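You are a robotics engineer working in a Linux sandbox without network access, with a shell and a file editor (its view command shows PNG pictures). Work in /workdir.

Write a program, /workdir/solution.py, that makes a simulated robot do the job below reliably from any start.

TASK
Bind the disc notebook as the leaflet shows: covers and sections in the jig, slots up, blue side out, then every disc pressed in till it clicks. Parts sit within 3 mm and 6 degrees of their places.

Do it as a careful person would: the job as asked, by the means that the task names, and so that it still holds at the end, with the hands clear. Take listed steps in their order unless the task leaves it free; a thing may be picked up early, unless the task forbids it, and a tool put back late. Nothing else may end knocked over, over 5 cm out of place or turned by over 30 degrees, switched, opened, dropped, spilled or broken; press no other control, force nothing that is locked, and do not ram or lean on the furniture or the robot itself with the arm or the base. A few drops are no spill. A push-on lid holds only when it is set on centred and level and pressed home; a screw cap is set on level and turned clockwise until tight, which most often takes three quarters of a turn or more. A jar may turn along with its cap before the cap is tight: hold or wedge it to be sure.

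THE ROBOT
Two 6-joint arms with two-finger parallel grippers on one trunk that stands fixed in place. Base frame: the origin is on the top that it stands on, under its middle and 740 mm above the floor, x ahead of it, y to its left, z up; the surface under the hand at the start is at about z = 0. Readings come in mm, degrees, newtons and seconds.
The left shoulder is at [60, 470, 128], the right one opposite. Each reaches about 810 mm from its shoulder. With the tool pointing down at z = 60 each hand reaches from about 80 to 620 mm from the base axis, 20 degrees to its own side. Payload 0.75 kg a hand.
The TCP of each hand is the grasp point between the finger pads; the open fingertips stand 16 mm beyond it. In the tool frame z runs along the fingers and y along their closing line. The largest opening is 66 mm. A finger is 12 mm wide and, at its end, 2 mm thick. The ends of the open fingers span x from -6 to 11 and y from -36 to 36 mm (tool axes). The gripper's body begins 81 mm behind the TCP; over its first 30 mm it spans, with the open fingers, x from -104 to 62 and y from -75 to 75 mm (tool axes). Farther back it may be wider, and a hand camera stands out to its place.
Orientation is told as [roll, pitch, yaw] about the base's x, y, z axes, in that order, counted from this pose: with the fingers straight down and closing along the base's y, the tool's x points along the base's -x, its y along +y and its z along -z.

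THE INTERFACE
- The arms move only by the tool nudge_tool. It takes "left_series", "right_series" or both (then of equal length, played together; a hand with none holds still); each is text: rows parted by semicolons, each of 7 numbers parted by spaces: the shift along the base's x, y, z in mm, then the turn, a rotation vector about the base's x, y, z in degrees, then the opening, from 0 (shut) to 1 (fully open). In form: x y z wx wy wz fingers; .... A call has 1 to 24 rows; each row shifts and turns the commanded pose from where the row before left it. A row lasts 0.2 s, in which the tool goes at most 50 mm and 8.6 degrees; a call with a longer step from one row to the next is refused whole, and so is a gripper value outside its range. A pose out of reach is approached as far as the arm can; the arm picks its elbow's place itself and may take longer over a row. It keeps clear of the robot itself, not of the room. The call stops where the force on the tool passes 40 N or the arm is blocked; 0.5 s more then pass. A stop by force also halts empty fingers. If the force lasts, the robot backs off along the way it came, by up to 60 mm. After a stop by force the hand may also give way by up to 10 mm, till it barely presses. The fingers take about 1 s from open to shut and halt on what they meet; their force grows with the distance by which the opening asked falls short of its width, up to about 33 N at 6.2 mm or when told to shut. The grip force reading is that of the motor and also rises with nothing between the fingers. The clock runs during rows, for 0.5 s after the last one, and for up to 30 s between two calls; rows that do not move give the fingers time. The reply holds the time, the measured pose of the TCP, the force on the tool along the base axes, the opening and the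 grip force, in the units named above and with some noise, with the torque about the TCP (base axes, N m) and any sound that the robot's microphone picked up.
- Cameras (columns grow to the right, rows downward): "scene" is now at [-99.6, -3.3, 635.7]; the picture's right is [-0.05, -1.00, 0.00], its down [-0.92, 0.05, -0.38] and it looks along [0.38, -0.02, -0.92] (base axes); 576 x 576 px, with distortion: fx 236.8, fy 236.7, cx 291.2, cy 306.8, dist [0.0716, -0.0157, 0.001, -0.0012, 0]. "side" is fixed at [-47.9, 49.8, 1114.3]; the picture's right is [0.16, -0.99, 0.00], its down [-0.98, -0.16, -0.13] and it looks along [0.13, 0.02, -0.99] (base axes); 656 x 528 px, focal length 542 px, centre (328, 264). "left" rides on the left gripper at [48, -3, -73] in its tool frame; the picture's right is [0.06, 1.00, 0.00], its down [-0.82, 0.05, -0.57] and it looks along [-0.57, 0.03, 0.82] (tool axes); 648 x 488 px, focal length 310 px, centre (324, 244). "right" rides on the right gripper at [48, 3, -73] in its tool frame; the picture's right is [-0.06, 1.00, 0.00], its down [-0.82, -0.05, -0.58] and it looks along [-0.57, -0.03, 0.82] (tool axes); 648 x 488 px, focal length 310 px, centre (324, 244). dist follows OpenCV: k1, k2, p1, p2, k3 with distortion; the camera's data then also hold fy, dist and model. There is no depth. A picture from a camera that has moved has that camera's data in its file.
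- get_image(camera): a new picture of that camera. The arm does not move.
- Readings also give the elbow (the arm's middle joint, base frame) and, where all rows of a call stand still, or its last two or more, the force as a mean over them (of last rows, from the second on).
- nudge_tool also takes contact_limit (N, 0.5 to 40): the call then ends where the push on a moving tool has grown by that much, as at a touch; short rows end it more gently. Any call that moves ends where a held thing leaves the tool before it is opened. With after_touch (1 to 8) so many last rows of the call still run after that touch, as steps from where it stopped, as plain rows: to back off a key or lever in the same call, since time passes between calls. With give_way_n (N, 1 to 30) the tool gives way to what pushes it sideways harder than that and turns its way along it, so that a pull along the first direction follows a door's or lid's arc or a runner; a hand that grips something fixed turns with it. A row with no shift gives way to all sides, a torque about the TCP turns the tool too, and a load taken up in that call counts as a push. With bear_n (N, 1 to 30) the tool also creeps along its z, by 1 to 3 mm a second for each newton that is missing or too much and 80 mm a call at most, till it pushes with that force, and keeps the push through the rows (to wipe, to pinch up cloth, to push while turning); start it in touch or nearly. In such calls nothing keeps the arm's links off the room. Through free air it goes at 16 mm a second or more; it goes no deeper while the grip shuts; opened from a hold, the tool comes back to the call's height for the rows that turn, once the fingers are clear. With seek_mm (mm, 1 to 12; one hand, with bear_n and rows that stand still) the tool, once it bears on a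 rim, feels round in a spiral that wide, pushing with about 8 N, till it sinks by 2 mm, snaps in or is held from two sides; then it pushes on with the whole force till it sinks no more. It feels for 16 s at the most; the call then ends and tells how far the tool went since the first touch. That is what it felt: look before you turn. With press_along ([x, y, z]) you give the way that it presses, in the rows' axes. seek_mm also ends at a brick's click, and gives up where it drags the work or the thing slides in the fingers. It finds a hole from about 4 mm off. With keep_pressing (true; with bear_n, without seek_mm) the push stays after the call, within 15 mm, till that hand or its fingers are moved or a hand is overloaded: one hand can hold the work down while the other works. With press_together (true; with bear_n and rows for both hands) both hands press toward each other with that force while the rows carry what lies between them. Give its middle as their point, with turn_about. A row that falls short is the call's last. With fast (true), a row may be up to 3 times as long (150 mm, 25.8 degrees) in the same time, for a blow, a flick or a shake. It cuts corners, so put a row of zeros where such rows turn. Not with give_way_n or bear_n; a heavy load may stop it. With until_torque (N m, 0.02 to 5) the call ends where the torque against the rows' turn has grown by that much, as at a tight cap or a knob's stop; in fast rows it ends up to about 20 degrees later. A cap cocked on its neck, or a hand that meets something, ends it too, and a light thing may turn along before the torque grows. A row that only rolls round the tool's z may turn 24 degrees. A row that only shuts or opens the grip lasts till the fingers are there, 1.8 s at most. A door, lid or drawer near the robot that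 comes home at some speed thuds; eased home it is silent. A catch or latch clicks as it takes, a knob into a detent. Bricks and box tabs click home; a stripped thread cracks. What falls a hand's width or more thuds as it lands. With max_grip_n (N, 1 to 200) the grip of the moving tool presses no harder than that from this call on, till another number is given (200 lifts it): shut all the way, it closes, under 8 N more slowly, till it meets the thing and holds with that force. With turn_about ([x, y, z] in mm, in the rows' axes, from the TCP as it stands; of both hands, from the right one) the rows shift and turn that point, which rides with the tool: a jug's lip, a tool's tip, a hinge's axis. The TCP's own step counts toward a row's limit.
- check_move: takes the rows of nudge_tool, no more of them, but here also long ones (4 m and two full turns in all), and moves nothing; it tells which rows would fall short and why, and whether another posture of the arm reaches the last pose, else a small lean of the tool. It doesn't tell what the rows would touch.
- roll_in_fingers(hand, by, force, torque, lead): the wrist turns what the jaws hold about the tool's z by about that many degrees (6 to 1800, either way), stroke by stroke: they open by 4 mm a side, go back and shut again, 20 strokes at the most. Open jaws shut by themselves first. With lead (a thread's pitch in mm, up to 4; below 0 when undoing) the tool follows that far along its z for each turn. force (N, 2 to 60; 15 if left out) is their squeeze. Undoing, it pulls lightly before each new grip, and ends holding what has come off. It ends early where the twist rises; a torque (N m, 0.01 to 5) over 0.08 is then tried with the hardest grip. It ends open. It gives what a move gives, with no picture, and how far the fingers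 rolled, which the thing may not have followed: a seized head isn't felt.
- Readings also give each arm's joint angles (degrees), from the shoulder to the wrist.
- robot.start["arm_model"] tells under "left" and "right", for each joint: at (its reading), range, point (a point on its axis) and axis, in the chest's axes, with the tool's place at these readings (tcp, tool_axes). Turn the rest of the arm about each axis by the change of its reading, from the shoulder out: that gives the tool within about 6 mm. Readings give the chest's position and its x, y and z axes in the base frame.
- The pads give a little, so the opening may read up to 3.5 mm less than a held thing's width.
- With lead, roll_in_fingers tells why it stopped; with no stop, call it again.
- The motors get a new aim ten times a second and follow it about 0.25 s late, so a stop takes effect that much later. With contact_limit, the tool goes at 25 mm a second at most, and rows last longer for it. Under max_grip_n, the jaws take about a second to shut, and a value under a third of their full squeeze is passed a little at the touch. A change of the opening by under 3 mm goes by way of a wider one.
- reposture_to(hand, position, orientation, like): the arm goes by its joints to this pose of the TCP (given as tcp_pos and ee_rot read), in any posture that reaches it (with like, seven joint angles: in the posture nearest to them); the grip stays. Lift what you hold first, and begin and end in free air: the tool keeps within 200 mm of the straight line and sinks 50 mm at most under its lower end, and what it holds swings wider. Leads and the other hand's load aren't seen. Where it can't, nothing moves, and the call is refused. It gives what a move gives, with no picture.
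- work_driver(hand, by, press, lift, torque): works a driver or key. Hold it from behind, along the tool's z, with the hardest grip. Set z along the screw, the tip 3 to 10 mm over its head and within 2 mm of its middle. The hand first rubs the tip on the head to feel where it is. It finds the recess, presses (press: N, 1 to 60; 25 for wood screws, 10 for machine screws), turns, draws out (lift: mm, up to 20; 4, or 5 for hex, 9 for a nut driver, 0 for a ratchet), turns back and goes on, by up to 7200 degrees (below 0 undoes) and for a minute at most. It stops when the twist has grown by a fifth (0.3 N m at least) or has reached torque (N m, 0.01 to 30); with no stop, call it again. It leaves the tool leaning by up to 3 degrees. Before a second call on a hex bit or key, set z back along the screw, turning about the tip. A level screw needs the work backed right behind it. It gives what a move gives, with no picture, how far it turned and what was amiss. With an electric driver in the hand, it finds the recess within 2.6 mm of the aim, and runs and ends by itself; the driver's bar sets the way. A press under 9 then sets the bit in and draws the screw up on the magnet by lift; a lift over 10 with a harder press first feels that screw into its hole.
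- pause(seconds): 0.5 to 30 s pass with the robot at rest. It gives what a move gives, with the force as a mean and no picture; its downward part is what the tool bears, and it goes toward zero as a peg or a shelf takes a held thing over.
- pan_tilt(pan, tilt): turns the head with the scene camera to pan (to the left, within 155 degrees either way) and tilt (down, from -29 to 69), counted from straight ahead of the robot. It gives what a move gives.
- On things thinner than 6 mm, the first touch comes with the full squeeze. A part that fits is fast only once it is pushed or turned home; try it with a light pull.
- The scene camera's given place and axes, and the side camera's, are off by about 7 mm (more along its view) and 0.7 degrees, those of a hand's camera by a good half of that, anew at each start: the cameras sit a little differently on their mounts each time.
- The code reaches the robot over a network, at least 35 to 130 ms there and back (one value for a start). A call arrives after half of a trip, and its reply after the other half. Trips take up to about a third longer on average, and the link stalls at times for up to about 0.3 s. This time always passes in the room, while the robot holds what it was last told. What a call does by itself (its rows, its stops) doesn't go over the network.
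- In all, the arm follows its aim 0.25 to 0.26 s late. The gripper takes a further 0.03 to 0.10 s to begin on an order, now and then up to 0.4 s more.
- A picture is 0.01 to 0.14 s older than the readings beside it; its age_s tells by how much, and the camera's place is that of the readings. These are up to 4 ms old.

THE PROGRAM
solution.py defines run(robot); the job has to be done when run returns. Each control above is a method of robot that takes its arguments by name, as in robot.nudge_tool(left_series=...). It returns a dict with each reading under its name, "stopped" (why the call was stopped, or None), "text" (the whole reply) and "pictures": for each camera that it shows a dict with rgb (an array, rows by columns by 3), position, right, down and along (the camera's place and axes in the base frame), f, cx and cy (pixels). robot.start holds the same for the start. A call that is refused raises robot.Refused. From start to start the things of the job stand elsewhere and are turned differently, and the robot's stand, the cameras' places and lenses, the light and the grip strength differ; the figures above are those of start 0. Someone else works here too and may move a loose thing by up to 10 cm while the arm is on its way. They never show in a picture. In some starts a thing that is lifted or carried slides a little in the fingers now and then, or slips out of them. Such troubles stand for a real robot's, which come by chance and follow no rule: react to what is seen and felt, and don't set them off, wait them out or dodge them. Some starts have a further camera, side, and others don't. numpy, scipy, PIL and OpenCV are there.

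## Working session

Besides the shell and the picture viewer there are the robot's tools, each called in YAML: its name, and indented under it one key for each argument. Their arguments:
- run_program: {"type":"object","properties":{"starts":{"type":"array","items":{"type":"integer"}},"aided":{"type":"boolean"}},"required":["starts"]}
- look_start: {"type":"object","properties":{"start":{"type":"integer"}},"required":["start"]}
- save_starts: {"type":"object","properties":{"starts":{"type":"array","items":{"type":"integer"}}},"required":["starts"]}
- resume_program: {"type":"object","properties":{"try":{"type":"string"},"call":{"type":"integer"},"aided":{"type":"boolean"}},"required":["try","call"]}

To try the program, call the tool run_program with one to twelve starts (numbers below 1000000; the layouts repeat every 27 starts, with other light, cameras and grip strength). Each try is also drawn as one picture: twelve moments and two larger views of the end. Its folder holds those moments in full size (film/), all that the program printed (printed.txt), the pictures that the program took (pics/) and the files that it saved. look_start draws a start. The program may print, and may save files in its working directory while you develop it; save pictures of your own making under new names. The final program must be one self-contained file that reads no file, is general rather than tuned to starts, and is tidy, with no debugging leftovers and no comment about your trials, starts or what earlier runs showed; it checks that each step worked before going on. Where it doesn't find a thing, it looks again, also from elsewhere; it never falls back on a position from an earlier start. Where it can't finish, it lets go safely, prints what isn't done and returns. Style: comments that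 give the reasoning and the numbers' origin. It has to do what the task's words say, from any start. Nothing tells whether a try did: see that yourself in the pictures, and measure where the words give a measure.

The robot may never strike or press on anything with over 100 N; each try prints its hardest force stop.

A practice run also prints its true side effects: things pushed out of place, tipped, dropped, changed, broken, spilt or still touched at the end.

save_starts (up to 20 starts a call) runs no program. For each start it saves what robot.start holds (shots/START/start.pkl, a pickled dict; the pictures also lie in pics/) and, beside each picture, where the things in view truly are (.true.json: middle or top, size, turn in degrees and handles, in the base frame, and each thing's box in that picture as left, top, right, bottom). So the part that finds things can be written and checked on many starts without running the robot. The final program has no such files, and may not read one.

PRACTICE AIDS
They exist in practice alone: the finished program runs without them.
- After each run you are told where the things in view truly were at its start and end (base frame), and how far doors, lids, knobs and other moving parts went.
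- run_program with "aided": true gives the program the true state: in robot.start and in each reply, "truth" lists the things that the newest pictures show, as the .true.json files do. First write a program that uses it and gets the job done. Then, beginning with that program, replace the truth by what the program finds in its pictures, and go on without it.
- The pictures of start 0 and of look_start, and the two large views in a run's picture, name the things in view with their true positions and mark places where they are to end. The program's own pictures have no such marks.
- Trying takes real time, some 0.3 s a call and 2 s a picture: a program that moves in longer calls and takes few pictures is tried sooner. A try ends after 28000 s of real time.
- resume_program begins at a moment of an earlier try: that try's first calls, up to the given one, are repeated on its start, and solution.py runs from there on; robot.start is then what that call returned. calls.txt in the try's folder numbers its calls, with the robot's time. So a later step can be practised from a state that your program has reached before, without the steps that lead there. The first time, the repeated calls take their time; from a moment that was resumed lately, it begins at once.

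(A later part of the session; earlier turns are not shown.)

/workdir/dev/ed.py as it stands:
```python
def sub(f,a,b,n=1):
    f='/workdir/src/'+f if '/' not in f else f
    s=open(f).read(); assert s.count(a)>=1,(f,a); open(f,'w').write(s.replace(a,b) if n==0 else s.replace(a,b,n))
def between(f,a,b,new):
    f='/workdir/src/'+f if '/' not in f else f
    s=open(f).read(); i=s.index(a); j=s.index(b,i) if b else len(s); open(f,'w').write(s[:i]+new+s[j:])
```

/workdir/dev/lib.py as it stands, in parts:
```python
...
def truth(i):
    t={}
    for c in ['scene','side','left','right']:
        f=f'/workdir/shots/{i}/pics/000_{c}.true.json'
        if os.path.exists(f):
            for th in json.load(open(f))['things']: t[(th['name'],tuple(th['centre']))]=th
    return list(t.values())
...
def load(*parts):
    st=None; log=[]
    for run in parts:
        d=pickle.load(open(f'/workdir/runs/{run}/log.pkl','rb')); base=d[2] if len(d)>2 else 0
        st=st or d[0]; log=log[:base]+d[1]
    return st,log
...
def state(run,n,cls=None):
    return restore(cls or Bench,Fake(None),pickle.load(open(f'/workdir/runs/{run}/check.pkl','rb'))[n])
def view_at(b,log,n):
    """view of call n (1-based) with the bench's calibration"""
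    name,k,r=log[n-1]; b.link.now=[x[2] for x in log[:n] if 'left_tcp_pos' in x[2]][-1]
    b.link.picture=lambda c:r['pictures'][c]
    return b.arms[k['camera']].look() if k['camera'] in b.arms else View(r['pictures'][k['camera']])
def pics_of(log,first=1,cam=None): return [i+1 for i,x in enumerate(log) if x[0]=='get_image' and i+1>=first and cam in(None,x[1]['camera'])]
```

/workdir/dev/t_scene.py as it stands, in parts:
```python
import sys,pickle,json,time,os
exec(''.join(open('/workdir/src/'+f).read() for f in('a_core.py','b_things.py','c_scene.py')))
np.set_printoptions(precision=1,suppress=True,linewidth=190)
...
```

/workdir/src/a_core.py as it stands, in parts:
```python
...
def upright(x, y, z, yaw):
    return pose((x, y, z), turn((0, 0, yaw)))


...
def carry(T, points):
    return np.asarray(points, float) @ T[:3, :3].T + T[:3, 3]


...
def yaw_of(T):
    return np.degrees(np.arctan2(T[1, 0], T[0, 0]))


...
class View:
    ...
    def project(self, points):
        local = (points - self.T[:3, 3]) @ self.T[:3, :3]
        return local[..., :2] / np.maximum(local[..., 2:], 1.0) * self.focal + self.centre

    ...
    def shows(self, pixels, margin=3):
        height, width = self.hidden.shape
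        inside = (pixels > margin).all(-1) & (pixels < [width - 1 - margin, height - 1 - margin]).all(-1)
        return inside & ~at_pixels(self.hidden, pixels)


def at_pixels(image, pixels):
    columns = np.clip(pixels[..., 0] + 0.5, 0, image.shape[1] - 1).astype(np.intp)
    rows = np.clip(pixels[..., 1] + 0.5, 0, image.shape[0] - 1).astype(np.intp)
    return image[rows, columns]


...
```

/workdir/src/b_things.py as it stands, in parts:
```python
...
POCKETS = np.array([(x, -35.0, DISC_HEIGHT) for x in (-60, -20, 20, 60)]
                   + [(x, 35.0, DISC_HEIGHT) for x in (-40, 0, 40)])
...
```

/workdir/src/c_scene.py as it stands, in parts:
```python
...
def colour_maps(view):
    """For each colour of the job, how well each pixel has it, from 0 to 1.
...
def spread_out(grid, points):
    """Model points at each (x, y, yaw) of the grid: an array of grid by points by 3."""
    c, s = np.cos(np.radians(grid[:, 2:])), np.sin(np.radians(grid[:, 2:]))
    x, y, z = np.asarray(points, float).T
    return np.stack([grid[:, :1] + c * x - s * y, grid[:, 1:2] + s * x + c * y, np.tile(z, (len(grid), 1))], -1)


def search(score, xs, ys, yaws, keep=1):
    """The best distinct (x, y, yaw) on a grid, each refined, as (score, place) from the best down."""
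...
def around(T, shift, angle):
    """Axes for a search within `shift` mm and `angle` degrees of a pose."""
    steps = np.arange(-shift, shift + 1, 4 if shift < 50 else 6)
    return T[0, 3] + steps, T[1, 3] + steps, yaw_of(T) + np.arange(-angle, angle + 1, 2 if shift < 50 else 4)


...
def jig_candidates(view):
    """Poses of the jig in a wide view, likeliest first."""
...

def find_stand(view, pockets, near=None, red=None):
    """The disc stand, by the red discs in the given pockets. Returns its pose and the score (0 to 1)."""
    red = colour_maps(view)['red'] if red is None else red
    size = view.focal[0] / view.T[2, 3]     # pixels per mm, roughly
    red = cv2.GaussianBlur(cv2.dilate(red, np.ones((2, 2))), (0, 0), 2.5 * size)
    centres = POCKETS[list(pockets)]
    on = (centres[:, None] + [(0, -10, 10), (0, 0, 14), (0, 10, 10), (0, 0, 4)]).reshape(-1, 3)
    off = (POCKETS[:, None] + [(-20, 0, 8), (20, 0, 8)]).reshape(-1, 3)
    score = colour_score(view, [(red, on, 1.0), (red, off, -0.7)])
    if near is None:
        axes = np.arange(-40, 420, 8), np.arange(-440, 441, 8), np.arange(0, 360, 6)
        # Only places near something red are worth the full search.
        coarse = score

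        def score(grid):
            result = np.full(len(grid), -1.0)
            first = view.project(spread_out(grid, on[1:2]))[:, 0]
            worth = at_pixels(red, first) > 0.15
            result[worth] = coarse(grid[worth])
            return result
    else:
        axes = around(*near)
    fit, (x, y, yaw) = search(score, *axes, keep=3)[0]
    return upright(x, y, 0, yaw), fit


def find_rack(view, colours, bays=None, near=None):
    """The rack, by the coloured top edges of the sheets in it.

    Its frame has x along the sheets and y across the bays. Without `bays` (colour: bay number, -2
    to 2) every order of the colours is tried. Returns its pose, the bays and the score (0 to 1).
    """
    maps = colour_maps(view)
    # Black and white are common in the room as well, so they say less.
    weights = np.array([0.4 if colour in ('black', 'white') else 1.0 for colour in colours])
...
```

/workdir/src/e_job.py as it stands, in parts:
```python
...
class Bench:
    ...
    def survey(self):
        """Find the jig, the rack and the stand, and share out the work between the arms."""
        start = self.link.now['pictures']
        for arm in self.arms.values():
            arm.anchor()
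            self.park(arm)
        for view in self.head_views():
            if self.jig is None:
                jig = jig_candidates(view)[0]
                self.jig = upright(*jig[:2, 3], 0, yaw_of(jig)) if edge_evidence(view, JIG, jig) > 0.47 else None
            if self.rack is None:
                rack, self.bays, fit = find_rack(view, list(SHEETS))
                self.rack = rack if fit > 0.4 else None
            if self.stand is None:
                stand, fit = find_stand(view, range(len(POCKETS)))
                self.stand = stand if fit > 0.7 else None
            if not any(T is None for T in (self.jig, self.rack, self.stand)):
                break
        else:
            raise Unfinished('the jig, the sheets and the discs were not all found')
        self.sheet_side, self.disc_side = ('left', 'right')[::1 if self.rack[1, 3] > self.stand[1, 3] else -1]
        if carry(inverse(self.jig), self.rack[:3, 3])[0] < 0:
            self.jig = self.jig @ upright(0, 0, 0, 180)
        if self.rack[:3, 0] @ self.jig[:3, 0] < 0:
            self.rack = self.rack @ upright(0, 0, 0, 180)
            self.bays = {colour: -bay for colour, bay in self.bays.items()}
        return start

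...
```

```bash
cd /workdir; cat src/g_discs.py; cat dev/mk.sh dev/wrap.py dev/m1.py dev/lib.py dev/ed.py dev/sum.py
```

```text
    # ----------------------------------------------------------------- discs

    def pocket(self, number):
        """A disc's pose in the stand, turned so that its y points away from the robot."""
        T = self.stand @ pose(POCKETS[number])
        return T if T[0, 1] > 0 else T @ upright(0, 0, 0, 180)

    def sight_disc(self, number):
        """Look at a disc in the stand from both sides. Returns its pose, or None if it is not there."""
        arm, views = self.disc_arm, []
        for side in (25, -25):
            arm.move(self.pocket(number) @ tool_pose((side, 22, 100), (0, 1)))
            views.append(arm.look())
            shown = views[-1].shows(views[-1].project(carry(self.stand, POCKETS)), 20)
            pockets = [other for other in self.pockets if shown[other] or other == number]
            stand, fit = find_stand(views[-1], pockets, (self.stand, 20, 8 if len(pockets) > 1 else 0))
            note('stand', stand[:2, 3], yaw_of(stand), fit)
            if fit < 0.6:
                return None
            self.stand = stand
        fit = best_track([view.redness() for view in views], DISC, [self.pocket(number)], (5, 5, 0.7, 0.01, 4, 3),
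                         (2, 2, 0.3, 0, 2, 1), 0.85, others=self.around_disc(number), tries=10)
        match = colour_at(views, 'red', carry(fit.T, DISC_CROWN))
        note('disc', number, gap(self.pocket(number), fit.T), fit.share, match)
        return upright(*fit.T[:3, 3], yaw_of(fit.T)) if fit.share > 0.35 and match > 0.4 else None

    def around_disc(self, number):
        return placed(self.stand, [STAND_BODY]) + [solid for other in self.pockets if other != number
                                                   for solid in placed(self.pocket(other), DISC.solids)]

    def seek_stand(self):
        """Find the stand again, from the head, after someone has moved it."""
        self.park(self.disc_arm)
        for view in self.head_views():
            stand, fit = find_stand(view, self.pockets, (self.stand, 120, 42))
            note('seek stand', stand[:2, 3], yaw_of(stand), fit)
            if fit > 0.6:
                self.stand = stand
                break
        self.disc_arm.move(tool_pose((*self.stand[:2, 3], TRAVEL), (1, 0)), step=45)

    def room(self, places):
        """How far things stand from the axis of the disc arm's base."""
        return np.linalg.norm(places[..., :2] - self.disc_arm.points[0, :2], axis=-1)

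    def grip_for(self, disc):
        """The most upright grip on a disc in the stand that keeps the hand off the arm's base, or None.

        Leaning about the disc's axis is free; sideways, its pocket lets it tip by about 20 degrees.
        """
        arm = self.disc_arm
        away = unit((disc[:3, 3] - arm.points[0]) * (1, 1, 0))
        along, across, _ = away @ disc[:3, :3]
        pivot = pose((0, 0, STAND[2] - 3 - DISC_HEIGHT))
        for angle in (0, 7, 12, 16, 20):
            grip = disc @ pivot @ pose(R=turn((0, angle * np.sign(along), 0))) @ inverse(pivot)
            grip = grip @ disc_grip(np.clip(-3 * angle * across, -30, 30))
            if arm.clears(shifted(grip, 4 * (-away - (0, 0, 1)))):
                note('grip angle', angle, self.room(disc[:3, 3]))
                return grip
        return None

    def hover_over_disc(self, number):
        """Bring the open fingers just above a disc in the stand. Returns the pose in which to grip it."""
        arm = self.disc_arm
        for _ in range(5):
            arm.opening = FULL_OPENING
            disc = self.sight_disc(number)
            if disc is None:
                self.seek_stand()
                continue
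            grip = self.grip_for(disc)
            if grip is None:
                raise Unfinished("a disc stands too near the arm's base")
            # This passes between the neighbours, 40 mm to either side, and a tipped hand still clears the disc.
            arm.opening = 24 + 24 * abs(grip[2, 1])
            arm.move(raised(grip, 55))
            arm.settle(raised(grip, 28), 1.0)
            view = arm.look()
            fit = track([view.redness()], DISC, disc, (1.5, 1.5, 1, 0.01, 2, 2), others=self.around_disc(number))
            note('last look', gap(disc, fit.T), fit.share, colour_at([view], 'red', carry(fit.T, DISC_CROWN)))
            if fit.share > 0.3 and colour_at([view], 'red', carry(fit.T, DISC_CROWN)) > 0.4:
                return grip
            arm.move(raised(grip, 80))
        raise Unfinished('a disc was not found')

    def slide_needed(self):
        """The shift of the stand that gives the hand room at every disc left, short of the jig."""
        discs = carry(self.stand, POCKETS[self.pockets])
        if len(discs) == 0:
            return -self.slid * max(0.0, 1 - 25 / max(np.linalg.norm(self.slid), 1))
        if self.room(discs).min() > ROOMY - 10:
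            return np.zeros(3)
        shifts = lattice(np.arange(-30, 91, 3), np.arange(-90, 91, 3), [0])
        rim = carry(self.stand, np.r_[lattice(np.linspace(-1, 1, 15), (-1, 1), [0]),
                                      lattice((-1, 1), np.linspace(-1, 1, 11), [0])] * STAND)
        off_jig = (np.abs(carry(inverse(self.jig), rim + shifts[:, None])[..., :2]) - PLATE[:2]).max(2).min(1)
        lack = np.maximum(ROOMY - self.room(discs + shifts[:, None]).min(1), 0)
        return shifts[np.argmin(np.linalg.norm(shifts, axis=1) + 2.5 * lack + 10 * np.maximum(6 - off_jig, 0))]

    def take_disc(self):
        """Lift a disc out of the stand; while still in its pocket, it is a handle to slide the stand by."""
        arm = self.disc_arm
        for _ in range(3):
            # From the far end, which leaves room to tip the hand; the farthest stays to slide the stand back.
            order = sorted(self.pockets, key=lambda number: -self.room(self.pocket(number)[:3, 3]))
            number = order[min(1, len(order) - 1)]
            grip = self.hover_over_disc(number)
            if arm.lower(grip, step=8) and arm.take(DISC_THICKNESS):
                note('taken', gap(grip, arm.pose()), arm.held_width)
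                self.pockets.remove(number)
                slide = self.slide_needed()
                if np.linalg.norm(slide) > 4:
                    grip, self.stand, self.slid = shifted(grip, slide), shifted(self.stand, slide), self.slid + slide
                    arm.push(grip, step=5)
                    note('slid', slide, gap(grip, arm.pose()), arm.reading('contact_force'))
                out = grip @ pose((0, 0, -14))
                arm.move(out, raised(out, 20), raised(out, SEAT + 34 - DISC_HEIGHT), step=20)
                return
            note('missed', arm.reading('opening'))
            arm.grip(24)
            arm.move(raised(grip, 80))
        raise Unfinished('a disc could not be gripped')

    def seat(self, notch):
        """A disc's pose at the bottom of a notch, with its y pointing away from the robot."""
        return self.jig @ upright(self.pack[0] + notch, self.pack[1], SEAT, 0 if self.outward > 0 else 180)

    def press_disc(self, notch):
        """Carry the held disc along the pack to a notch and press it in until it clicks."""
        arm = self.disc_arm
        # The far notches are in reach only with the wrist drawn back toward the robot.
        grip = disc_grip(next((lean for lean in range(0, 25, 4)
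                               if arm.reaches(raised(self.seat(notch), 24) @ disc_grip(lean))), 25))
        # High enough for a disc that has slid down in the fingers to clear the pack.
        arm.move(raised(self.seat(-140), 48) @ grip, raised(self.seat(notch), 36) @ grip, step=25)
        clicks = self.link.clicks
        # A notch takes a disc from about 2 mm off, so further tries go round in steps of that size.
        for offset in ((0, 0), (0, 0), (2, 0), (-2, 0), (0, 2.5), (0, -2.5), (3.5, 0), (-3.5, 0)):
            view, tool = arm.look(), arm.pose()
            centre = held_disc(view, tool)
            if centre is not None:
                grip = pose(-grip[:3, :3] @ centre, grip[:3, :3])
            discs = [self.seat(other) for other in self.bound] + [tool @ inverse(grip)]
            pack, fit = find_pack(view, self.jig, self.front, self.pack, discs)
            note('held', centre, 'pack', pack, fit)
            if fit > 0.3:
                self.pack = pack
            goal = self.seat(notch) @ pose((*offset, 0)) @ grip
            arm.settle(raised(goal, 18), 0.5)
            note('over', (inverse(self.jig)[:3, :3] @ gap(goal, arm.pose())[:3]))
            for depth in (7, 16):       # about 5 and 14 N
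                arm.push(raised(goal, -depth), step=3)
                note('press', inverse(self.jig)[:3, :3] @ gap(goal, arm.pose())[:3], arm.reading('contact_force'))
                if self.link.clicks > clicks:
                    arm.push(raised(goal, -2), step=5)
                    arm.grip(16)
                    arm.move(raised(arm.planned(), 30), step=8)
                    self.bound.append(notch)
                    return
                if gap(goal, arm.pose())[2] > 6:
                    break               # it stands beside the notch, and more force would only shift it in the fingers
            arm.move(raised(goal, 28), step=6)
        raise Unfinished('a disc did not click in')

    def bind_discs(self):
        # From the rack's end, as on the leaflet; no disc then has to pass over another.
        for notch in NOTCHES[::-1]:
            if notch not in self.bound:
                self.take_disc()
                self.press_disc(notch)
                self.disc_arm.move(self.at_jig((-140, 0, SEAT + 50), (0, self.outward)), step=35)
                checkpoint(self, f'disc {len(self.bound)}')
#!/bin/bash
# usage: mk.sh main.py  -> development build in solution.py
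cd /workdir; cat src/[a-y]_*.py dev/wrap.py $1 > solution.py; python3 -m py_compile solution.py


# ---- development wrapper
import pickle, os, time, traceback, sys
np.set_printoptions(precision=2,suppress=True,linewidth=200,floatmode='fixed')
LOG=[]; WALL=[time.time()]; BASE=[0]; CHECK={}
def note(*a):
    print(f'[{BASE[0]+len(LOG)}]',*[round(float(x),2) if isinstance(x,(float,np.floating)) else x for x in a])
class Logged:
    def __init__(s,robot): s._r=robot; s.start=robot.start; s.Refused=robot.Refused
    def __getattr__(s,name):
        def call(**k):
            try: r=getattr(s._r,name)(**k)
            except s.Refused as e:
                LOG.append((name,k,{'refused':str(e)})); note('REFUSED',name,e); raise
            LOG.append((name,k,r)); WALL.append(time.time())
            if r.get('stopped'): note('STOP',r['stopped'])
            for line in r.get('text','').split('\n'):
                if line.strip() and not line.startswith(('time_s','left','right','chest','head','taken','every row','stops so far','stopped in')): note('TEXT',line[:300])
            return r
        return call
def _plain(o): return pickle.dumps({k:v for k,v in vars(o).items() if k not in('link','arms')})
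def checkpoint(b,name=''):
    n=BASE[0]+len(LOG); note('CHECKPOINT',name,'wall',int(time.time()-WALL[0]),'sim',b.link.now['time_s'])
    CHECK[n]=(_plain(b),{s:_plain(a) for s,a in b.arms.items()},{k:v for k,v in b.link.now.items() if k!='pictures'})
def restore(cls,robot,state):
    b=cls.__new__(cls); b.link=Link(robot); b.link.now=state[2]; vars(b).update(pickle.loads(state[0])); b.arms={}
    for s,d in state[1].items():
        a=b.arms[s]=Arm.__new__(Arm); a.link=b.link; vars(a).update(pickle.loads(d))
    return b
def resumed(cls,robot,run,n):
    BASE[0]=n
    return restore(cls,robot,pickle.load(open(f'/workdir/runs/{run}/check.pkl','rb'))[n])
def run(robot):
    r=Logged(robot)
    try: main(r)
    except Exception: traceback.print_exc(file=sys.stdout,limit=-4); traceback.print_exc(file=_out)
    finally:
        pickle.dump((robot.start,LOG,BASE[0]),open('log.pkl','wb')); pickle.dump(CHECK,open('check.pkl','wb'))
def tr(b,name,near=None):
    for t in [x for x in LOG if 'truth' in x[2]][-1:] and [x for x in LOG if 'truth' in x[2]][-1][2]['truth']:
        if name in t['name'] and (near is None or t['centre'][2]>near and np.linalg.norm(t['centre'][:2]-b.jig[:2,3])<100): note('   truth',t['name'],t['centre'],t['yaw'],t['tilt'],t['foot_top_z'])
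import builtins
_out=open('notes.txt','w') if __name__!='__main__' else sys.stdout
def note(*a):
    print(f'[{BASE[0]+len(LOG)}]',*[round(float(x),2) if isinstance(x,(float,np.floating)) else x for x in a],file=_out,flush=True)
    if a[0] in ('STOP','REFUSED'): print(f'[{BASE[0]+len(LOG)}]',*a)
def main(robot):
    b=Bench(robot)
    start=b.survey(); b.calibrate(b.sheet_arm,1,start[b.sheet_side]); b.calibrate(b.disc_arm,-1,start[b.disc_side])
    checkpoint(b,'calibrated')
    b.stack_sheets()
    b.park(b.sheet_arm); b.disc_arm.move(raised(b.disc_arm.planned(),70))
    b.bind_discs()
    b.park(b.disc_arm)
import sys,pickle,json,time,os,glob
exec(''.join(open(f).read() for f in sorted(glob.glob('/workdir/src/[a-y]_*.py'))))
np.set_printoptions(precision=2,suppress=True,linewidth=190,floatmode='fixed')
def truth(i):
    t={}
    for c in ['scene','side','left','right']:
        f=f'/workdir/shots/{i}/pics/000_{c}.true.json'
        if os.path.exists(f):
            for th in json.load(open(f))['things']: t[(th['name'],tuple(th['centre']))]=th
    return list(t.values())
class Fake:
    def __init__(s,st): s.start=st
def draw(view,items,s=2,pts=()):
    im=cv2.resize(view.rgb,None,fx=s,fy=s,interpolation=cv2.INTER_CUBIC)
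    h=cv2.resize(view.hidden.astype(np.uint8),None,fx=s,fy=s); im[(cv2.dilate(h,np.ones((3,3)))-h)>0]=(255,0,255)
    for it in items:
        _,px,_=it[0].outline(view,it[1],it[2] if len(it)>2 else ())
        for p in px: cv2.circle(im,tuple(np.round((p+.5)*s-.5).astype(int)),1,(0,255,0),-1)
    for p in pts: cv2.circle(im,tuple(np.round((view.project(np.array(p,float))+.5)*s-.5).astype(int)),2,(0,255,255),-1)
    return im
def save(ims,cols=2,f='/workdir/pics/z.png'):
    ims=list(ims); H=max(i.shape[0] for i in ims); W=max(i.shape[1] for i in ims)
    ims=[np.pad(i,((0,H-i.shape[0]),(0,W-i.shape[1]),(0,0))) for i in ims]
    ims+=[ims[0]*0]*(-len(ims)%cols)
    cv2.imwrite(f,np.vstack([np.hstack(ims[k:k+cols]) for k in range(0,len(ims),cols)])[...,::-1])
def load(*parts):
    st=None; log=[]
    for run in parts:
        d=pickle.load(open(f'/workdir/runs/{run}/log.pkl','rb')); base=d[2] if len(d)>2 else 0
        st=st or d[0]; log=log[:base]+d[1]
    return st,log
exec(open('/workdir/dev/wrap.py').read())
def state(run,n,cls=None):
    return restore(cls or Bench,Fake(None),pickle.load(open(f'/workdir/runs/{run}/check.pkl','rb'))[n])
def view_at(b,log,n):
    """view of call n (1-based) with the bench's calibration"""
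    name,k,r=log[n-1]; b.link.now=[x[2] for x in log[:n] if 'left_tcp_pos' in x[2]][-1]
    b.link.picture=lambda c:r['pictures'][c]
    return b.arms[k['camera']].look() if k['camera'] in b.arms else View(r['pictures'][k['camera']])
def pics_of(log,first=1,cam=None): return [i+1 for i,x in enumerate(log) if x[0]=='get_image' and i+1>=first and cam in(None,x[1]['camera'])]
def sub(f,a,b,n=1):
    f='/workdir/src/'+f if '/' not in f else f
    s=open(f).read(); assert s.count(a)>=1,(f,a); open(f,'w').write(s.replace(a,b) if n==0 else s.replace(a,b,n))
def between(f,a,b,new):
    f='/workdir/src/'+f if '/' not in f else f
    s=open(f).read(); i=s.index(a); j=s.index(b,i) if b else len(s); open(f,'w').write(s[:i]+new+s[j:])
import re,sys,glob
for d in sorted(glob.glob(f'/workdir/runs/{sys.argv[1]}_*'),key=lambda d:int(d.split('start')[1])):
    t=open(d+'/notes.txt').read()
    n=lambda p: len(re.findall(p,t))
    v=lambda p,k: [float(re.findall(r'-?\d+\.\d+',l)[k]) for l in t.split('\n') if re.search(p,l)]
    ih=v('in hand',2); 
    print(d.split('/')[-1],'over',n(r'\] over'),'press',n(r'\] press'),'snap',n('heard: snap'),'heldup',n('held up'),'missed',n('missed'),'felt',v(r'\] felt',0),'seek',n(r'\] seek'),'None',n('held None'),'seated',n('seated'),'pack',n(r'\] pack'),'STOP',n('STOP'),'REF',n('REFUSED'),'reach',n('out of reach'),
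      'slide',round(min(ih or [0])),'heldz',round(max(v(r'held \[',2) or [0])),'tilt',max([int(x) for x in re.findall(r'grip angle (\d+)',t)] or [0]),set(re.findall(r'heard: (?!snap)(.*)',t)) or '')
```

```bash
cd /workdir; ls runs | tail -30; grep -n "stand\|disc\|seek\|CHECK" runs/021_start5/notes.txt | tail -60; cat runs/021_start5/printed.txt | tail -30
```

```text
017_start0
018_start0
019_start12
019_start17
019_start22
019_start9
020_start1
020_start12
020_start13
020_start14
020_start2
020_start20
020_start22
020_start3
020_start4
020_start5
020_start7
020_start9
021_start10
021_start11
021_start14
021_start15
021_start16
021_start2
021_start4
021_start5
021_start6
021_start7
021_start8
021_start9
20:[47] CHECKPOINT calibrated wall 116 sim 70.4
34:[80] CHECKPOINT black wall 196 sim 123.6
46:[120] CHECKPOINT yellow wall 285 sim 200.9
59:[162] CHECKPOINT white wall 383 sim 282.2
73:[202] CHECKPOINT pink wall 472 sim 359.4
88:[246] CHECKPOINT blue wall 547 sim 446.7
90:[248] CHECKPOINT centred wall 549 sim 448.7
91:[252] stand [  35.60 -242.80] -57.8 0.94
92:[254] stand [  53.60 -269.60] -53.0 0.99
93:[254] disc 0 [ 6.14 -2.26 -1.72  2.36  0.90 -7.89] 0.59 0.81
102:[275] CHECKPOINT disc 1 wall 598 sim 504.5
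103:[277] stand [  39.20 -212.60] -61.9 0.98
104:[279] stand [  38.80 -211.60] -63.3 0.97
105:[279] disc 5 [-0.33 -0.84  1.16 -0.22 -0.08  0.37] 0.51 0.95
114:[304] CHECKPOINT disc 2 wall 646 sim 560.7
115:[306] stand [  38.40 -213.40] -64.0 0.77
116:[308] stand [  37.20 -212.40] -64.6 0.71
117:[308] disc 1 [ 4.85 -3.17  0.08 -1.60 -0.76  0.54] 0.09 0.0
118:[310] seek stand [  38.70 -198.90] -64.0 0.8
119:[313] stand [  38.30 -212.50] -64.4 0.77
120:[315] stand [  37.30 -212.50] -65.1 0.71
121:[315] disc 1 [ 3.79 -1.23 -0.42  1.84  0.87  0.85] 0.15 0.0
122:[317] seek stand [  38.80 -199.00] -63.7 0.8
123:[320] stand [  38.40 -212.60] -64.2 0.77
124:[322] stand [  37.00 -212.20] -65.2 0.7
125:[322] disc 1 [ 4.44 -1.98  0.21  2.34  1.10  0.52] 0.2 0.0
126:[324] seek stand [  38.50 -198.70] -63.6 0.79
127:[327] stand [  38.50 -213.10] -64.5 0.77
128:[329] stand [  37.50 -212.90] -64.6 0.7
129:[329] disc 1 [ 4.04 -0.78  0.15  2.37  1.14  0.24] 0.16 0.0
130:[331] seek stand [  38.40 -199.10] -63.8 0.79
131:[334] stand [  38.00 -213.10] -64.2 0.77
132:[336] stand [  37.60 -213.10] -64.2 0.7
133:[336] disc 1 [3.66 0.10 0.14 1.19 0.59 0.74] 0.13 0.0
134:[338] seek stand [  38.20 -198.70] -63.6 0.79
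140:    b.bind_discs()
142:  File "solution.py", line 1519, in bind_discs
143:    self.take_disc()
145:  File "solution.py", line 1457, in take_disc
146:    grip = self.hover_over_disc(number)
147:  File "solution.py", line 1434, in hover_over_disc
148:    raise Unfinished('a disc was not found')
149:<run_path>.Unfinished: a disc was not found
Traceback (most recent call last):
  File "solution.py", line 1576, in main
    b.bind_discs()
    ~~~~~~~~~~~~^^
  File "solution.py", line 1519, in bind_discs
    self.take_disc()
    ~~~~~~~~~~~~~~^^
  File "solution.py", line 1457, in take_disc
    grip = self.hover_over_disc(number)
  File "solution.py", line 1434, in hover_over_disc
    raise Unfinished('a disc was not found')
<run_path>.Unfinished: a disc was not found
```

```bash
cd /workdir; cat runs/021_start2/notes.txt | head -150
```

```text
[11] mount 1.0
[13] sight 0.89
[15] sight 0.89
[17] sight 0.85
[19] sight 0.83
[21] sight 0.83
[23] sight 0.9
[23] jig [158.23   2.36] 90.26 [0.41 0.46 0.79 0.59 0.45 0.33] [ 0.14  0.07  0.73 -1.73 -0.93 -0.86] [ 0.10 -1.35  0.14 -0.93  0.01  0.05]
[29] mount 1.0
[31] sight 0.91
[33] sight 0.9
[35] sight 0.89
[37] sight 0.87
[39] sight 0.85
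[41] sight 0.88
[43] sight 0.87
[45] sight 0.86
[47] sight 0.88
[47] jig [149.80   0.01] 89.35 [0.42 0.42 0.84 0.64 0.43 0.31 0.19 0.36 0.29 0.47 0.42 0.35 0.70 0.47 0.50] [-0.89 -0.33  0.86  1.69  1.34 -3.86] [-0.37  0.12 -0.31  0.15  0.44 -0.18]
[48] CHECKPOINT calibrated wall 107 sim 70.8
[52] rack [144.54 268.79 111.03] 104.34 0.62
[52] black [ 0.39  2.54  0.06 -1.16 -0.01 -0.03] 0.69 0.95
[52] front 1.0 1.0
[54] post [ 1.98 -1.97 -1.31  0.01 -0.09  0.04] 0.81
[58] rack [144.38 268.82 111.04] 104.36 0.65
[58] black [ 0.07  2.60  0.14 -1.15 -0.22  0.00] 0.77 0.97
[63] last look [-0.84 -0.25  0.22  0.30 -1.34 -0.45] 0.65 1.0
[67] taken [ 0.59  0.52 -0.59  0.10  0.13  0.16] 1.5
[70] in hand [ 0.24  0.52 -0.78  0.05 -0.27  2.33] 0.8
[75] in hand [-2.32 -0.39 -0.00 -0.05  0.30  0.41] 0.81
[80] lowered [-0.94 -0.84  0.36  0.07 -0.28 -0.13] [-1.7, -1.4, 3.0] 14.33
[83] seated -0.28 -4.61 110.74 0.89
[83]    truth black back cover [167.0, 0.0, 62.0] -90.0 5 [12.0, 112.0]
[83] CHECKPOINT black wall 191 sim 130.7
[87] rack [144.47 268.79 110.82] 104.38 0.74
[87] yellow [ 0.31  0.17  0.06  0.23 -0.05 -0.09] 0.9 1.0
[91] last look [-0.44 -0.14  0.72 -0.14  0.23 -0.01] 0.86 0.98
[95] taken [ 0.26  0.36 -0.17  0.16  0.36  0.15] 5.2
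[98] in hand [-1.90 -0.01 -1.93  0.25  0.14 -0.02] 0.99
[103] in hand [-0.25  0.32 -0.16  0.06 -0.01 -0.06] 0.98
[107] lowered [-0.25 -0.30 -0.71 -0.13 -0.15 -0.03] [-1.0, -1.6, 1.9] 35.2
[120] pinch 7.5 [-0.27 -0.88 -0.72  0.03  0.20 -0.33]
[123] seated -0.36 0.48 111.76 0.82
[123]    truth black back cover [166.0, 0.0, 62.0] -90.0 0 [12.0, 112.0]
[123]    truth yellow leaf section [161.0, 0.0, 62.0] -90.0 0 [12.0, 112.0]
[123] CHECKPOINT yellow wall 281 sim 208.5
[127] rack [143.92 269.04 109.98] 104.32 0.65
[127] white [ 0.04  0.15 -0.01  0.26 -0.07  0.05] 0.87 0.94
[131] last look [-0.51 -0.13  0.49 -0.03  0.17 -0.09] 0.9 0.83
[135] taken [ 0.02  1.20  0.80  0.11  0.10 -0.04] 5.2
[138] in hand [-2.22  0.02 -3.28  0.22 -0.08  0.02] 0.91
[143] in hand [-0.73  0.20 -0.29  0.03  0.07 -0.07] 0.98
[149] lowered [ 0.45 -0.71 -0.08  0.18  0.03  0.31] [-0.5, -0.5, 1.6] 34.33
[162] pinch 13.5 [-0.68 -0.09 -1.85  0.01 -0.08 -0.16]
[165] seated -0.96 -2.48 112.22 0.86
[165]    truth black back cover [166.0, 0.0, 62.0] -90.0 0 [12.0, 112.0]
[165]    truth yellow leaf section [162.0, 0.0, 62.0] -90.0 0 [12.0, 112.0]
[165]    truth white leaf section [156.0, 0.0, 62.0] -90.0 0 [12.0, 112.0]
[165] CHECKPOINT white wall 378 sim 291.8
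[169] rack [144.54 268.40 113.40] 104.28 0.86
[169] pink [ 0.13  0.00  0.07  0.27  0.03 -0.00] 0.9 1.0
[174] last look [-0.20 -0.08  0.73 -0.16  0.29  0.02] 0.8 1.0
[178] taken [ 0.53  1.23 -0.29  0.23  0.17  0.00] 5.2
[181] in hand [-2.24 -0.06 -0.72  0.27  0.28 -0.11] 1.0
[187] in hand [ 0.11  0.00 -0.67  0.04 -0.06 -0.14] 0.96
[191] lowered [ 1.83 -0.45  1.10 -0.14  0.03 -0.09] [-0.1, -1.9, 2.0] 37.7
[200] pinch 19.5 [-1.04  0.13 -1.09  0.10  0.30 -0.27]
[203] seated -0.06 -0.3 113.93 0.76
[203]    truth black back cover [166.0, 0.0, 62.0] -90.0 0 [12.0, 112.0]
[203]    truth yellow leaf section [161.0, 0.0, 62.0] -90.0 0 [12.0, 112.0]
[203]    truth white leaf section [155.0, 0.0, 62.0] -90.0 0 [12.0, 112.0]
[203]    truth pink leaf section [149.0, 0.0, 62.0] -90.0 0 [12.0, 112.0]
[203] CHECKPOINT pink wall 462 sim 365.2
[207] rack [144.20 268.94 111.95] 104.3 0.83
[207] blue [-0.01 -0.01 -0.02  0.39 -0.07 -0.02] 0.86 0.47
[211] last look [-0.49 -0.12  0.21  0.69 -2.80  0.15] 0.83 0.51
[215] taken [-0.46  0.07  0.96  0.04  0.21  0.06] 1.5
[218] in hand [-2.25  0.01 -3.31 -0.05  0.10 -0.01] 0.99
[224] in hand [ 0.62 -0.35  0.17 -0.32 -0.22  0.14] 0.94
[230] lowered [-0.29  0.11  0.64  0.17  0.03  0.10] [-0.1, -0.9, 3.6] 35.49
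[240] pinch 22.0 [-0.94  1.11 -0.65 -0.01  0.11 -0.22]
[243] seated -0.36 1.47 111.67 0.86
[243]    truth black back cover [167.0, 0.0, 62.0] -90.0 2 [12.0, 112.0]
[243]    truth blue front cover [144.0, 0.0, 62.0] -90.0 0 [12.0, 112.0]
[243]    truth yellow leaf section [161.0, 0.0, 62.0] -90.0 0 [12.0, 112.0]
[243]    truth white leaf section [155.0, 0.0, 62.0] -90.0 0 [12.0, 112.0]
[243]    truth pink leaf section [149.0, 0.0, 62.0] -90.0 0 [12.0, 112.0]
[243] CHECKPOINT blue wall 522 sim 443.4
[245] pack -0.1 0.95
[245] CHECKPOINT centred wall 525 sim 445.5
[249] stand [  85.40 -288.40] -98.2 0.97
[251] stand [  84.40 -287.40] -97.4 0.99
[251] disc 4 [ 1.55 -2.16 -1.25 -1.02  0.13  0.32] 0.73 0.86
[252] grip angle 0 225.12
[256] last look [-0.13 -0.11  0.04  0.11 -0.01 -1.62] 0.48 0.84
[259] taken [ 0.06 -0.84 -1.91 -0.38  0.08 -0.42] 4.0
[260] slid [-6.00 39.00  0.00] [-0.02 -0.51 -0.69 -0.24 -0.25  0.10] [0.0, -7.1, 0.3]
[263] held [ 3.84  0.00 11.47] pack [0.40 0.40] 1.15
[266] over [-0.37  0.01 18.52]
[267] TEXT heard: snap
[267] press [-0.87  0.54  1.01] [1.5, 12.8, 7.2]
[271] CHECKPOINT disc 1 wall 573 sim 500.6
[273] stand [  82.60 -253.00] -93.9 0.93
[275] stand [  81.80 -252.40] -93.3 0.96
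[275] disc 1 [ 2.83 -1.42  0.07  0.02  0.00  0.39] 0.68 0.82
[276] grip angle 0 238.12
[280] last look [-0.53 -0.46 -0.35  1.60 -0.08 -0.42] 0.72 0.83
[283] taken [ 0.86  0.09 -0.53 -0.14 -0.05 -0.48] 4.0
[286] held [ 3.89  0.00 14.53] pack [0.00 0.30] 1.1
[288] over [-0.16 -0.22 18.08]
[289] TEXT heard: snap
[289] press [-0.17 -0.07  0.29] [1.9, 10.0, 7.9]
[293] CHECKPOINT disc 2 wall 609 sim 541.4
[295] stand [  83.80 -252.80] -94.5 0.97
[297] stand [  82.20 -252.20] -92.5 0.99
[297] disc 5 [ 1.58 -1.86  0.00  0.12 -0.00 -1.03] 0.62 0.84
[298] grip angle 0 222.03
[302] last look [-0.97 -0.24 -0.07 -0.54  0.03 -1.89] 0.5 0.89
[305] taken [ 1.25 -0.64 -0.70 -0.09 -0.41 -0.05] 4.0
[308] held [ 4.28  0.00 14.71] pack [ 0.20 -0.00] 1.06
[312] over [-0.19 -0.19 17.52]
[313] TEXT heard: snap
[313] press [-0.15 -0.28 -0.20] [0.9, 3.3, 12.1]
[317] CHECKPOINT disc 3 wall 649 sim 587.3
[319] stand [  83.20 -255.80] -94.2 0.93
[321] stand [  82.40 -255.20] -94.1 0.96
[321] disc 2 [ 2.10 -1.27  0.01 -0.26  0.02  0.13] 0.77 0.81
[322] grip angle 0 196.24
[326] last look [-1.02 -0.54  0.03  1.13 -0.08  0.33] 0.78 0.84
[329] taken [ 1.07 -1.21 -1.14 -0.19 -0.21 -0.10] 4.0
[332] held [ 3.31  0.00 15.04] pack [ 0.20 -0.10] 1.07
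[338] over [-1.03 -0.56 15.77]
[339] TEXT heard: snap
[339] press [ 0.32 -1.69 -0.95] [0.1, 2.1, 12.1]
[343] CHECKPOINT disc 4 wall 693 sim 637.9
[345] stand [  83.00 -256.60] -94.1 0.98
[347] stand [  82.60 -254.20] -94.1 0.99
[347] disc 6 [ 1.50 -1.75 -0.15  0.20 -0.01  0.34] 0.67 0.89
[348] grip angle 0 180.3
[352] last look [-0.84 -0.08  0.21  0.32 -0.02 -1.38] 0.63 0.89
[355] taken [ 0.30 -1.57 -0.38 -0.34  0.13 -0.30] 4.0
[358] held [ 3.07  0.00 14.92] pack [ 0.20 -0.10] 1.09
[361] over [-0.28 -0.04 18.27]
[362] TEXT heard: snap
[362] press [-0.05 -0.68 -0.84] [1.1, 4.2, 11.0]
[366] CHECKPOINT disc 5 wall 729 sim 680.8
[368] stand [  82.60 -259.20] -94.1 0.97
[370] stand [  82.80 -258.60] -94.3 0.98
[370] disc 3 [ 0.16  0.32  0.44  0.85 -0.07  0.42] 0.61 0.84
[372] grip angle 7 155.19
```

```bash
cd /workdir; cat > /tmp/a.py <<'E'
exec(open('/workdir/dev/lib.py').read())
for d in sorted(glob.glob('runs/02[01]_*')):
    run=d.split('/')[1]
    ck=pickle.load(open(d+'/check.pkl','rb'))
    if not ck: continue
    n=min(ck); b=state(run,n)
    st,log=load(run)
    T={t['name']:t for t in st['truth']}
    for x in log[:12]:
        if 'truth' in x[2]:
            for t in x[2]['truth']: T.setdefault(t['name'],t)
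    if run=='020_start1': print(T.keys())
    s=[t for k,t in T.items() if 'stand' in k][0]; r=[t for k,t in T.items() if 'rack' in k][0]; j=[t for k,t in T.items() if 'jig' in k][0]
    print(run,'stand',b.stand[:2,3],b.stand[:2,3]-s['centre'][:2],round((yaw_of(b.stand)-s['yaw']+90)%180-90,1),'rack',b.rack[:2,3]-r['centre'][:2],round((yaw_of(b.rack)-r['yaw']+45)%90-45,1),'jig',b.jig[:2,3]-j['centre'][:2])
E
python3 /tmp/a.py
```

```text
dict_keys(['black back cover', 'yellow leaf section', 'white leaf section', 'pink leaf section', 'blue front cover', 'binding disc', 'pen pot', 'left clip', 'box lid', 'disc stand', 'sheet rack', 'disc notebook leaflet'])Traceback (most recent call last):
  File "/tmp/a.py", line 13, in <module>
    s=[t for k,t in T.items() if 'stand' in k][0]; r=[t for k,t in T.items() if 'rack' in k][0]; j=[t for k,t in T.items() if 'jig' in k][0]
                                                                                                   ~~~~~~~~~~~~~~~~~~~~~~~~~~~~~~~~~~~~~~^^^
IndexError: list index out of range
```

```bash
cd /workdir; sed -i "s/; j=\[t for k,t in T.items() if 'jig' in k\]\[0\]//; s/,'jig',b.jig\[:2,3\]-j\['centre'\]\[:2\]//" /tmp/a.py; python3 /tmp/a.py
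```

```text
dict_keys(['black back cover', 'yellow leaf section', 'white leaf section', 'pink leaf section', 'blue front cover', 'binding disc', 'pen pot', 'left clip', 'box lid', 'disc stand', 'sheet rack', 'disc notebook leaflet'])
020_start1 stand [ 234.00 -326.00] [-21.00   3.00] 0.6 rack [-9.60 -1.60] 0.2
020_start12 stand [118.00 318.80] [-9.00 16.80] 1.0 rack [ 1.00 18.40] 0.5
020_start13 stand [  60.80 -202.00] [ -2.20 -11.00] 0.7 rack [ 3.00 -6.20] 0.2
020_start14 stand [ 113.20 -311.20] [-9.80 -2.20] -1.1 rack [ -0.60 -13.40] 0.2
020_start2 stand [  92.00 -284.00] [0.00 5.00] -0.9 rack [ 6.80 -0.80] -1.2
020_start20 stand [  58.80 -181.20] [ 4.80 -0.20] 0.6 rack [ 6.80 -9.00] 1.5
020_start22 stand [  73.20 -299.20] [ -1.80 -10.20] -0.3 rack [ 9.00 12.80] 0.0
020_start3 stand [  93.60 -243.20] [-2.40  1.80] -0.3 rack [-0.20 -3.20] -0.8
020_start4 stand [ 146.00 -318.00] [-13.00  -8.00] -0.6 rack [ -1.60 -11.80] -1.2Traceback (most recent call last):
  File "/tmp/a.py", line 13, in <module>
    s=[t for k,t in T.items() if 'stand' in k][0]; r=[t for k,t in T.items() if 'rack' in k][0]
      ~~~~~~~~~~~~~~~~~~~~~~~~~~~~~~~~~~~~~~~~^^^
IndexError: list index out of range
```

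```bash
cd /workdir; cat > /tmp/a.py <<'E'
exec(open('/workdir/dev/lib.py').read())
for d in sorted(glob.glob('runs/02[1]_*')):
    run=d.split('/')[1]
    ck=pickle.load(open(d+'/check.pkl','rb'))
    if not ck: continue
    n=min(ck); b=state(run,n)
    i=int(run.split('start')[1])
    T={t['name']:t for t in truth(i)}
    st,log=load(run)
    for x in log[:40]:
        if 'truth' in x[2]:
            for t in x[2]['truth']: T.setdefault(t['name'],t)
    s=[t for k,t in T.items() if 'stand' in k][0]; r=[t for k,t in T.items() if 'rack' in k][0]
    v=view_at(b,log,pics_of(log,1,'scene')[0]); j=jig_candidates(v)[0]
    print(run,'stand',b.stand[:2,3],b.stand[:2,3]-s['centre'][:2],round((yaw_of(b.stand)-s['yaw']+90)%180-90,1),'rack',b.rack[:2,3]-r['centre'][:2],round((yaw_of(b.rack)-r['yaw']+45)%90-45,1),'jig head-cal',j[:3,3]-b.jig[:3,3],round((yaw_of(j)-yaw_of(b.jig)+90)%180-90,1))
E
python3 /tmp/a.py
```

```text
021_start10 stand [ 185.60 -252.80] [-6.40 -1.80] -0.3 rack [2.80 0.20] 0.8 jig head-cal [ 9.54 -1.55 -1.83] 0.2
021_start11 stand [ 134.80 -276.00] [-2.20  4.00] -0.0 rack [-1.20 13.00] 1.5 jig head-cal [-0.15  8.02  8.91] 0.6
021_start14 stand [ 113.60 -311.60] [-9.40 -2.60] -0.8 rack [ -0.20 -12.80] 0.2 jig head-cal [ 6.29 -6.41 -7.01] 0.1
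021_start15 stand [ 121.20 -295.20] [-12.80  -4.20] -0.3 rack [-3.00 -8.20] -0.5 jig head-cal [ 0.42 -8.54 -2.32] 0.1
021_start16 stand [ 189.20 -310.00] [  0.20 -10.00] 0.1 rack [10.00  0.00] 1.8 jig head-cal [ 9.52 -3.99 10.26] 0.2
021_start2 stand [  92.00 -284.00] [0.00 5.00] -0.9 rack [ 6.80 -0.80] -1.2 jig head-cal [13.18 -0.71 -4.77] 0.2
021_start4 stand [ 146.00 -318.00] [-13.00  -8.00] -1.2 rack [-4.00 -8.20] -1.5 jig head-cal [ -9.61 -10.00  -0.16] -0.4
021_start5 stand [  35.60 -228.80] [ 0.60 14.20] -0.5 rack [-1.20  5.20] 0.8 jig head-cal [ 6.97  6.40 -8.34] 0.1
021_start6 stand [ 216.80 -318.00] [ 4.80 -8.00] 0.4 rack [8.00 3.20] 1.0 jig head-cal [ 2.79 -6.27  7.10] -0.1
021_start7 stand [  54.00 -184.80] [2.00 8.20] 0.0 rack [5.00 4.00] 2.0 jig head-cal [ 9.82  4.52 -5.95] 0.2
021_start8 stand [  29.60 -260.80] [5.60 1.20] -0.5 rack [12.20 12.20] 0.8 jig head-cal [17.09  4.36 10.09] 0.1
021_start9 stand [ 152.00 -284.80] [ 0.00 10.20] -0.5 rack [12.80  1.00] 0.8 jig head-cal [10.80  0.32 -5.96] -0.4
```

```bash
cd /workdir; cat > /tmp/e.py <<'E'
exec(open('/workdir/dev/ed.py').read())
between('c_scene.py','def find_stand(','def find_rack(','''def find_stand(views, pockets, near=None):
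    """The disc stand, by the red discs in the given pockets. Returns its pose and how red these are (0 to 1).

    The pockets repeat every 40 mm, so red counts against a pose wherever that has no disc: in the
    gaps, in the empty pockets and beyond the rows' ends.
    """
    reds = [cv2.GaussianBlur(cv2.dilate(colour_maps(view)['red'], np.ones((2, 2))), (0, 0),
                             2.5 * view.focal[0] / view.T[2, 3]) for view in views]      # by about 2.5 mm
    spots = np.array([(0, 0, 14), (0, -10, 10), (0, 10, 10), (0, 0, 4)])
    vacant = np.r_[np.delete(POCKETS, pockets, 0), POCKETS[[0, 4]] - (40, 0, 0), POCKETS[[3, 6]] + (40, 0, 0)]
    on = (POCKETS[pockets][:, None] + spots).reshape(-1, 3)
    off = np.r_[(vacant[:, None] + spots[1:3]).reshape(-1, 3),
                (POCKETS[:, None] + [(-20, 0, 8), (20, 0, 8)]).reshape(-1, 3)]

    def tally(grid, points):
        """For each place of the grid, the sum of red over the points in sight, and their number."""
        red = count = 0
        for view, image in zip(views, reds):
            pixels = view.project(spread_out(grid, points))
            shown = view.shows(pixels, 0)
            red, count = red + (at_pixels(image, pixels) * shown).sum(1), count + shown.sum(1)
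        return red, count

    def score(grid):
        # In the whole table, only places near something red are worth the full test.
        worth = tally(grid, on[:1])[0] > (0.15 if near is None else -1)
        result, (red, count) = np.full(len(grid), -1e3), tally(grid[worth], on)
        result[worth] = red - 0.3 * count - 1.2 * tally(grid[worth], off)[0]
        return result

    axes = (np.arange(-40, 420, 8), np.arange(-440, 441, 8), np.arange(0, 360, 6)) if near is None else around(*near)
    _, place = search(score, *axes, keep=3)[0]
    red, count = tally(place[None], on)
    return upright(place[0], place[1], 0, place[2]), float(red[0] / max(count[0], len(spots)))


''')
sub('e_job.py','find_stand(view, range(len(POCKETS)))','find_stand([view], self.pockets)')
E
python3 /tmp/e.py; cat > dev/t_stand.py <<'E'
exec(open('/workdir/dev/lib.py').read())
rng=np.random.default_rng(0)
for d in sorted(glob.glob('runs/021_*')):
    run=d.split('/')[1]
    ck=pickle.load(open(d+'/check.pkl','rb')); st,log=load(run)
    out=[]
    for n in sorted(ck):
        b=state(run,n)
        if len(b.stacked)<5 or not b.pockets: continue
        ps=pics_of(log,n+1,b.disc_side)[:2]
        if n==sorted(ck)[5]: continue
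        if run=='021_start5' and len(b.bound)>0: continue
        views=[view_at(b,log,p) for p in ps]
        s=[t for p in ps for t in log[p-1][2]['truth'] if 'stand' in t['name']][0]
        yaw=yaw_of(b.stand)-((yaw_of(b.stand)-s['yaw']+90)%180-90)
        T=upright(*s['centre'][:2],0,yaw)
        errs=[]; t0=time.process_time()
        for k in range(4):
            a=rng.uniform(0,6.3)
            g=upright(s['centre'][0]+22*np.cos(a),s['centre'][1]+22*np.sin(a),0,yaw+rng.uniform(-4,4))
            R,fit=find_stand(views,b.pockets,(g,28,8 if len(b.pockets)>1 else 0))
            errs.append((np.linalg.norm(carry(R,POCKETS[b.pockets])-carry(T,POCKETS[b.pockets]),axis=1).max(),fit))
        errs=np.array(errs); out.append(f'{errs[:,0].max():.0f}/{errs[:,1].min():.2f}')
    print(run,out,round((time.process_time()-t0)/4,2))
E
python3 dev/t_stand.py; cat dev/t_scene.py
```

```text
021_start10 ['13/0.98', '13/0.96', '14/0.98', '12/0.95', '17/0.97', '12/0.98', '13/0.97'] 0.07
021_start11 ['6/0.93', '4/0.96', '6/0.93', '5/0.97', '7/0.94', '7/0.93', '4/0.96'] 0.08
021_start14 ['8/0.97', '8/0.93', '9/0.97', '9/0.94', '12/0.97', '7/0.97', '7/0.97'] 0.06
021_start15 ['6/0.95', '7/0.93', '7/0.98', '7/0.92', '7/0.98', '7/0.96', '2/0.96'] 0.07
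021_start16 ['9/0.98', '10/0.95', '10/0.98', '10/0.96', '10/0.98', '11/0.98', '10/0.97'] 0.06
021_start2 ['10/0.98', '8/0.94', '8/0.97', '7/0.95', '9/0.97', '9/0.97', '6/0.96'] 0.06
021_start4 ['7/0.97', '8/0.98', '6/0.96', '12/0.98', '7/0.97', '12/0.94', '7/0.97'] 0.06
021_start5 ['1/0.95'] 0.09
021_start6 ['7/0.93', '5/0.97', '5/0.96', '5/0.98', '4/0.97', '5/0.96', '3/0.97'] 0.06
021_start7 ['3/0.97', '3/0.94', '5/0.97', '4/0.92', '4/0.97', '6/0.96', '3/0.97'] 0.06
021_start8 ['6/0.93', '7/0.97', '7/0.94', '6/0.94', '11/0.98', '14/0.97', '7/0.95'] 0.06
021_start9 ['4/0.97', '1/0.93', '3/0.97', '1/0.92', '7/0.96', '4/0.95', '2/0.95'] 0.06
import sys,pickle,json,time,os
exec(''.join(open('/workdir/src/'+f).read() for f in('a_core.py','b_things.py','c_scene.py')))
np.set_printoptions(precision=1,suppress=True,linewidth=190)
def truth(i):
    t={}
    for c in ['scene','side','left','right']:
        f=f'/workdir/shots/{i}/pics/000_{c}.true.json'
        if os.path.exists(f):
            for th in json.load(open(f))['things']: t[(th['name'],tuple(th['centre']))]=th
    return list(t.values())
if __name__=='__main__':
  ims=[]
  for i in range(27):
    st=pickle.load(open(f'/workdir/shots/{i}/start.pkl','rb')); v=View(st['pictures']['scene']); t0=time.time()
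    c=jig_candidates(v); t1=time.time(); S,fit=find_stand(v,range(7)); t2=time.time()
    D=np.array([t['centre'] for t in truth(i) if t['name']=='binding disc']); P=carry(S,POCKETS)
    e=np.linalg.norm(P[:,None]-D[None],axis=2).min(1)
    print(i,c[0][:3,3],'%.1f'%yaw_of(c[0]),'%.2f %.2f'%(edge_evidence(v,JIG,c[0]),edge_evidence(v,JIG,c[1]) if len(c)>1 else 0),'stand %.2f err %.1f'%(fit,e.max()),'%.1fs %.1fs'%(t1-t0,t2-t1))
    im=cv2.resize(v.rgb,None,fx=2,fy=2,interpolation=cv2.INTER_CUBIC); _,px,_=JIG.outline(v,c[0])
    for p in px[::2]: im[int(p[1]*2+1),int(p[0]*2+1)]=(0,255,0)
    m=(px.mean(0)*2).astype(int); ims.append(im[m[1]-70:m[1]+70,m[0]-140:m[0]+140])
  ims+=[ims[0]*0]*3
  cv2.imwrite('/workdir/pics/z.png',np.vstack([np.hstack(ims[k:k+5]) for k in range(0,30,5)])[...,::-1])
```

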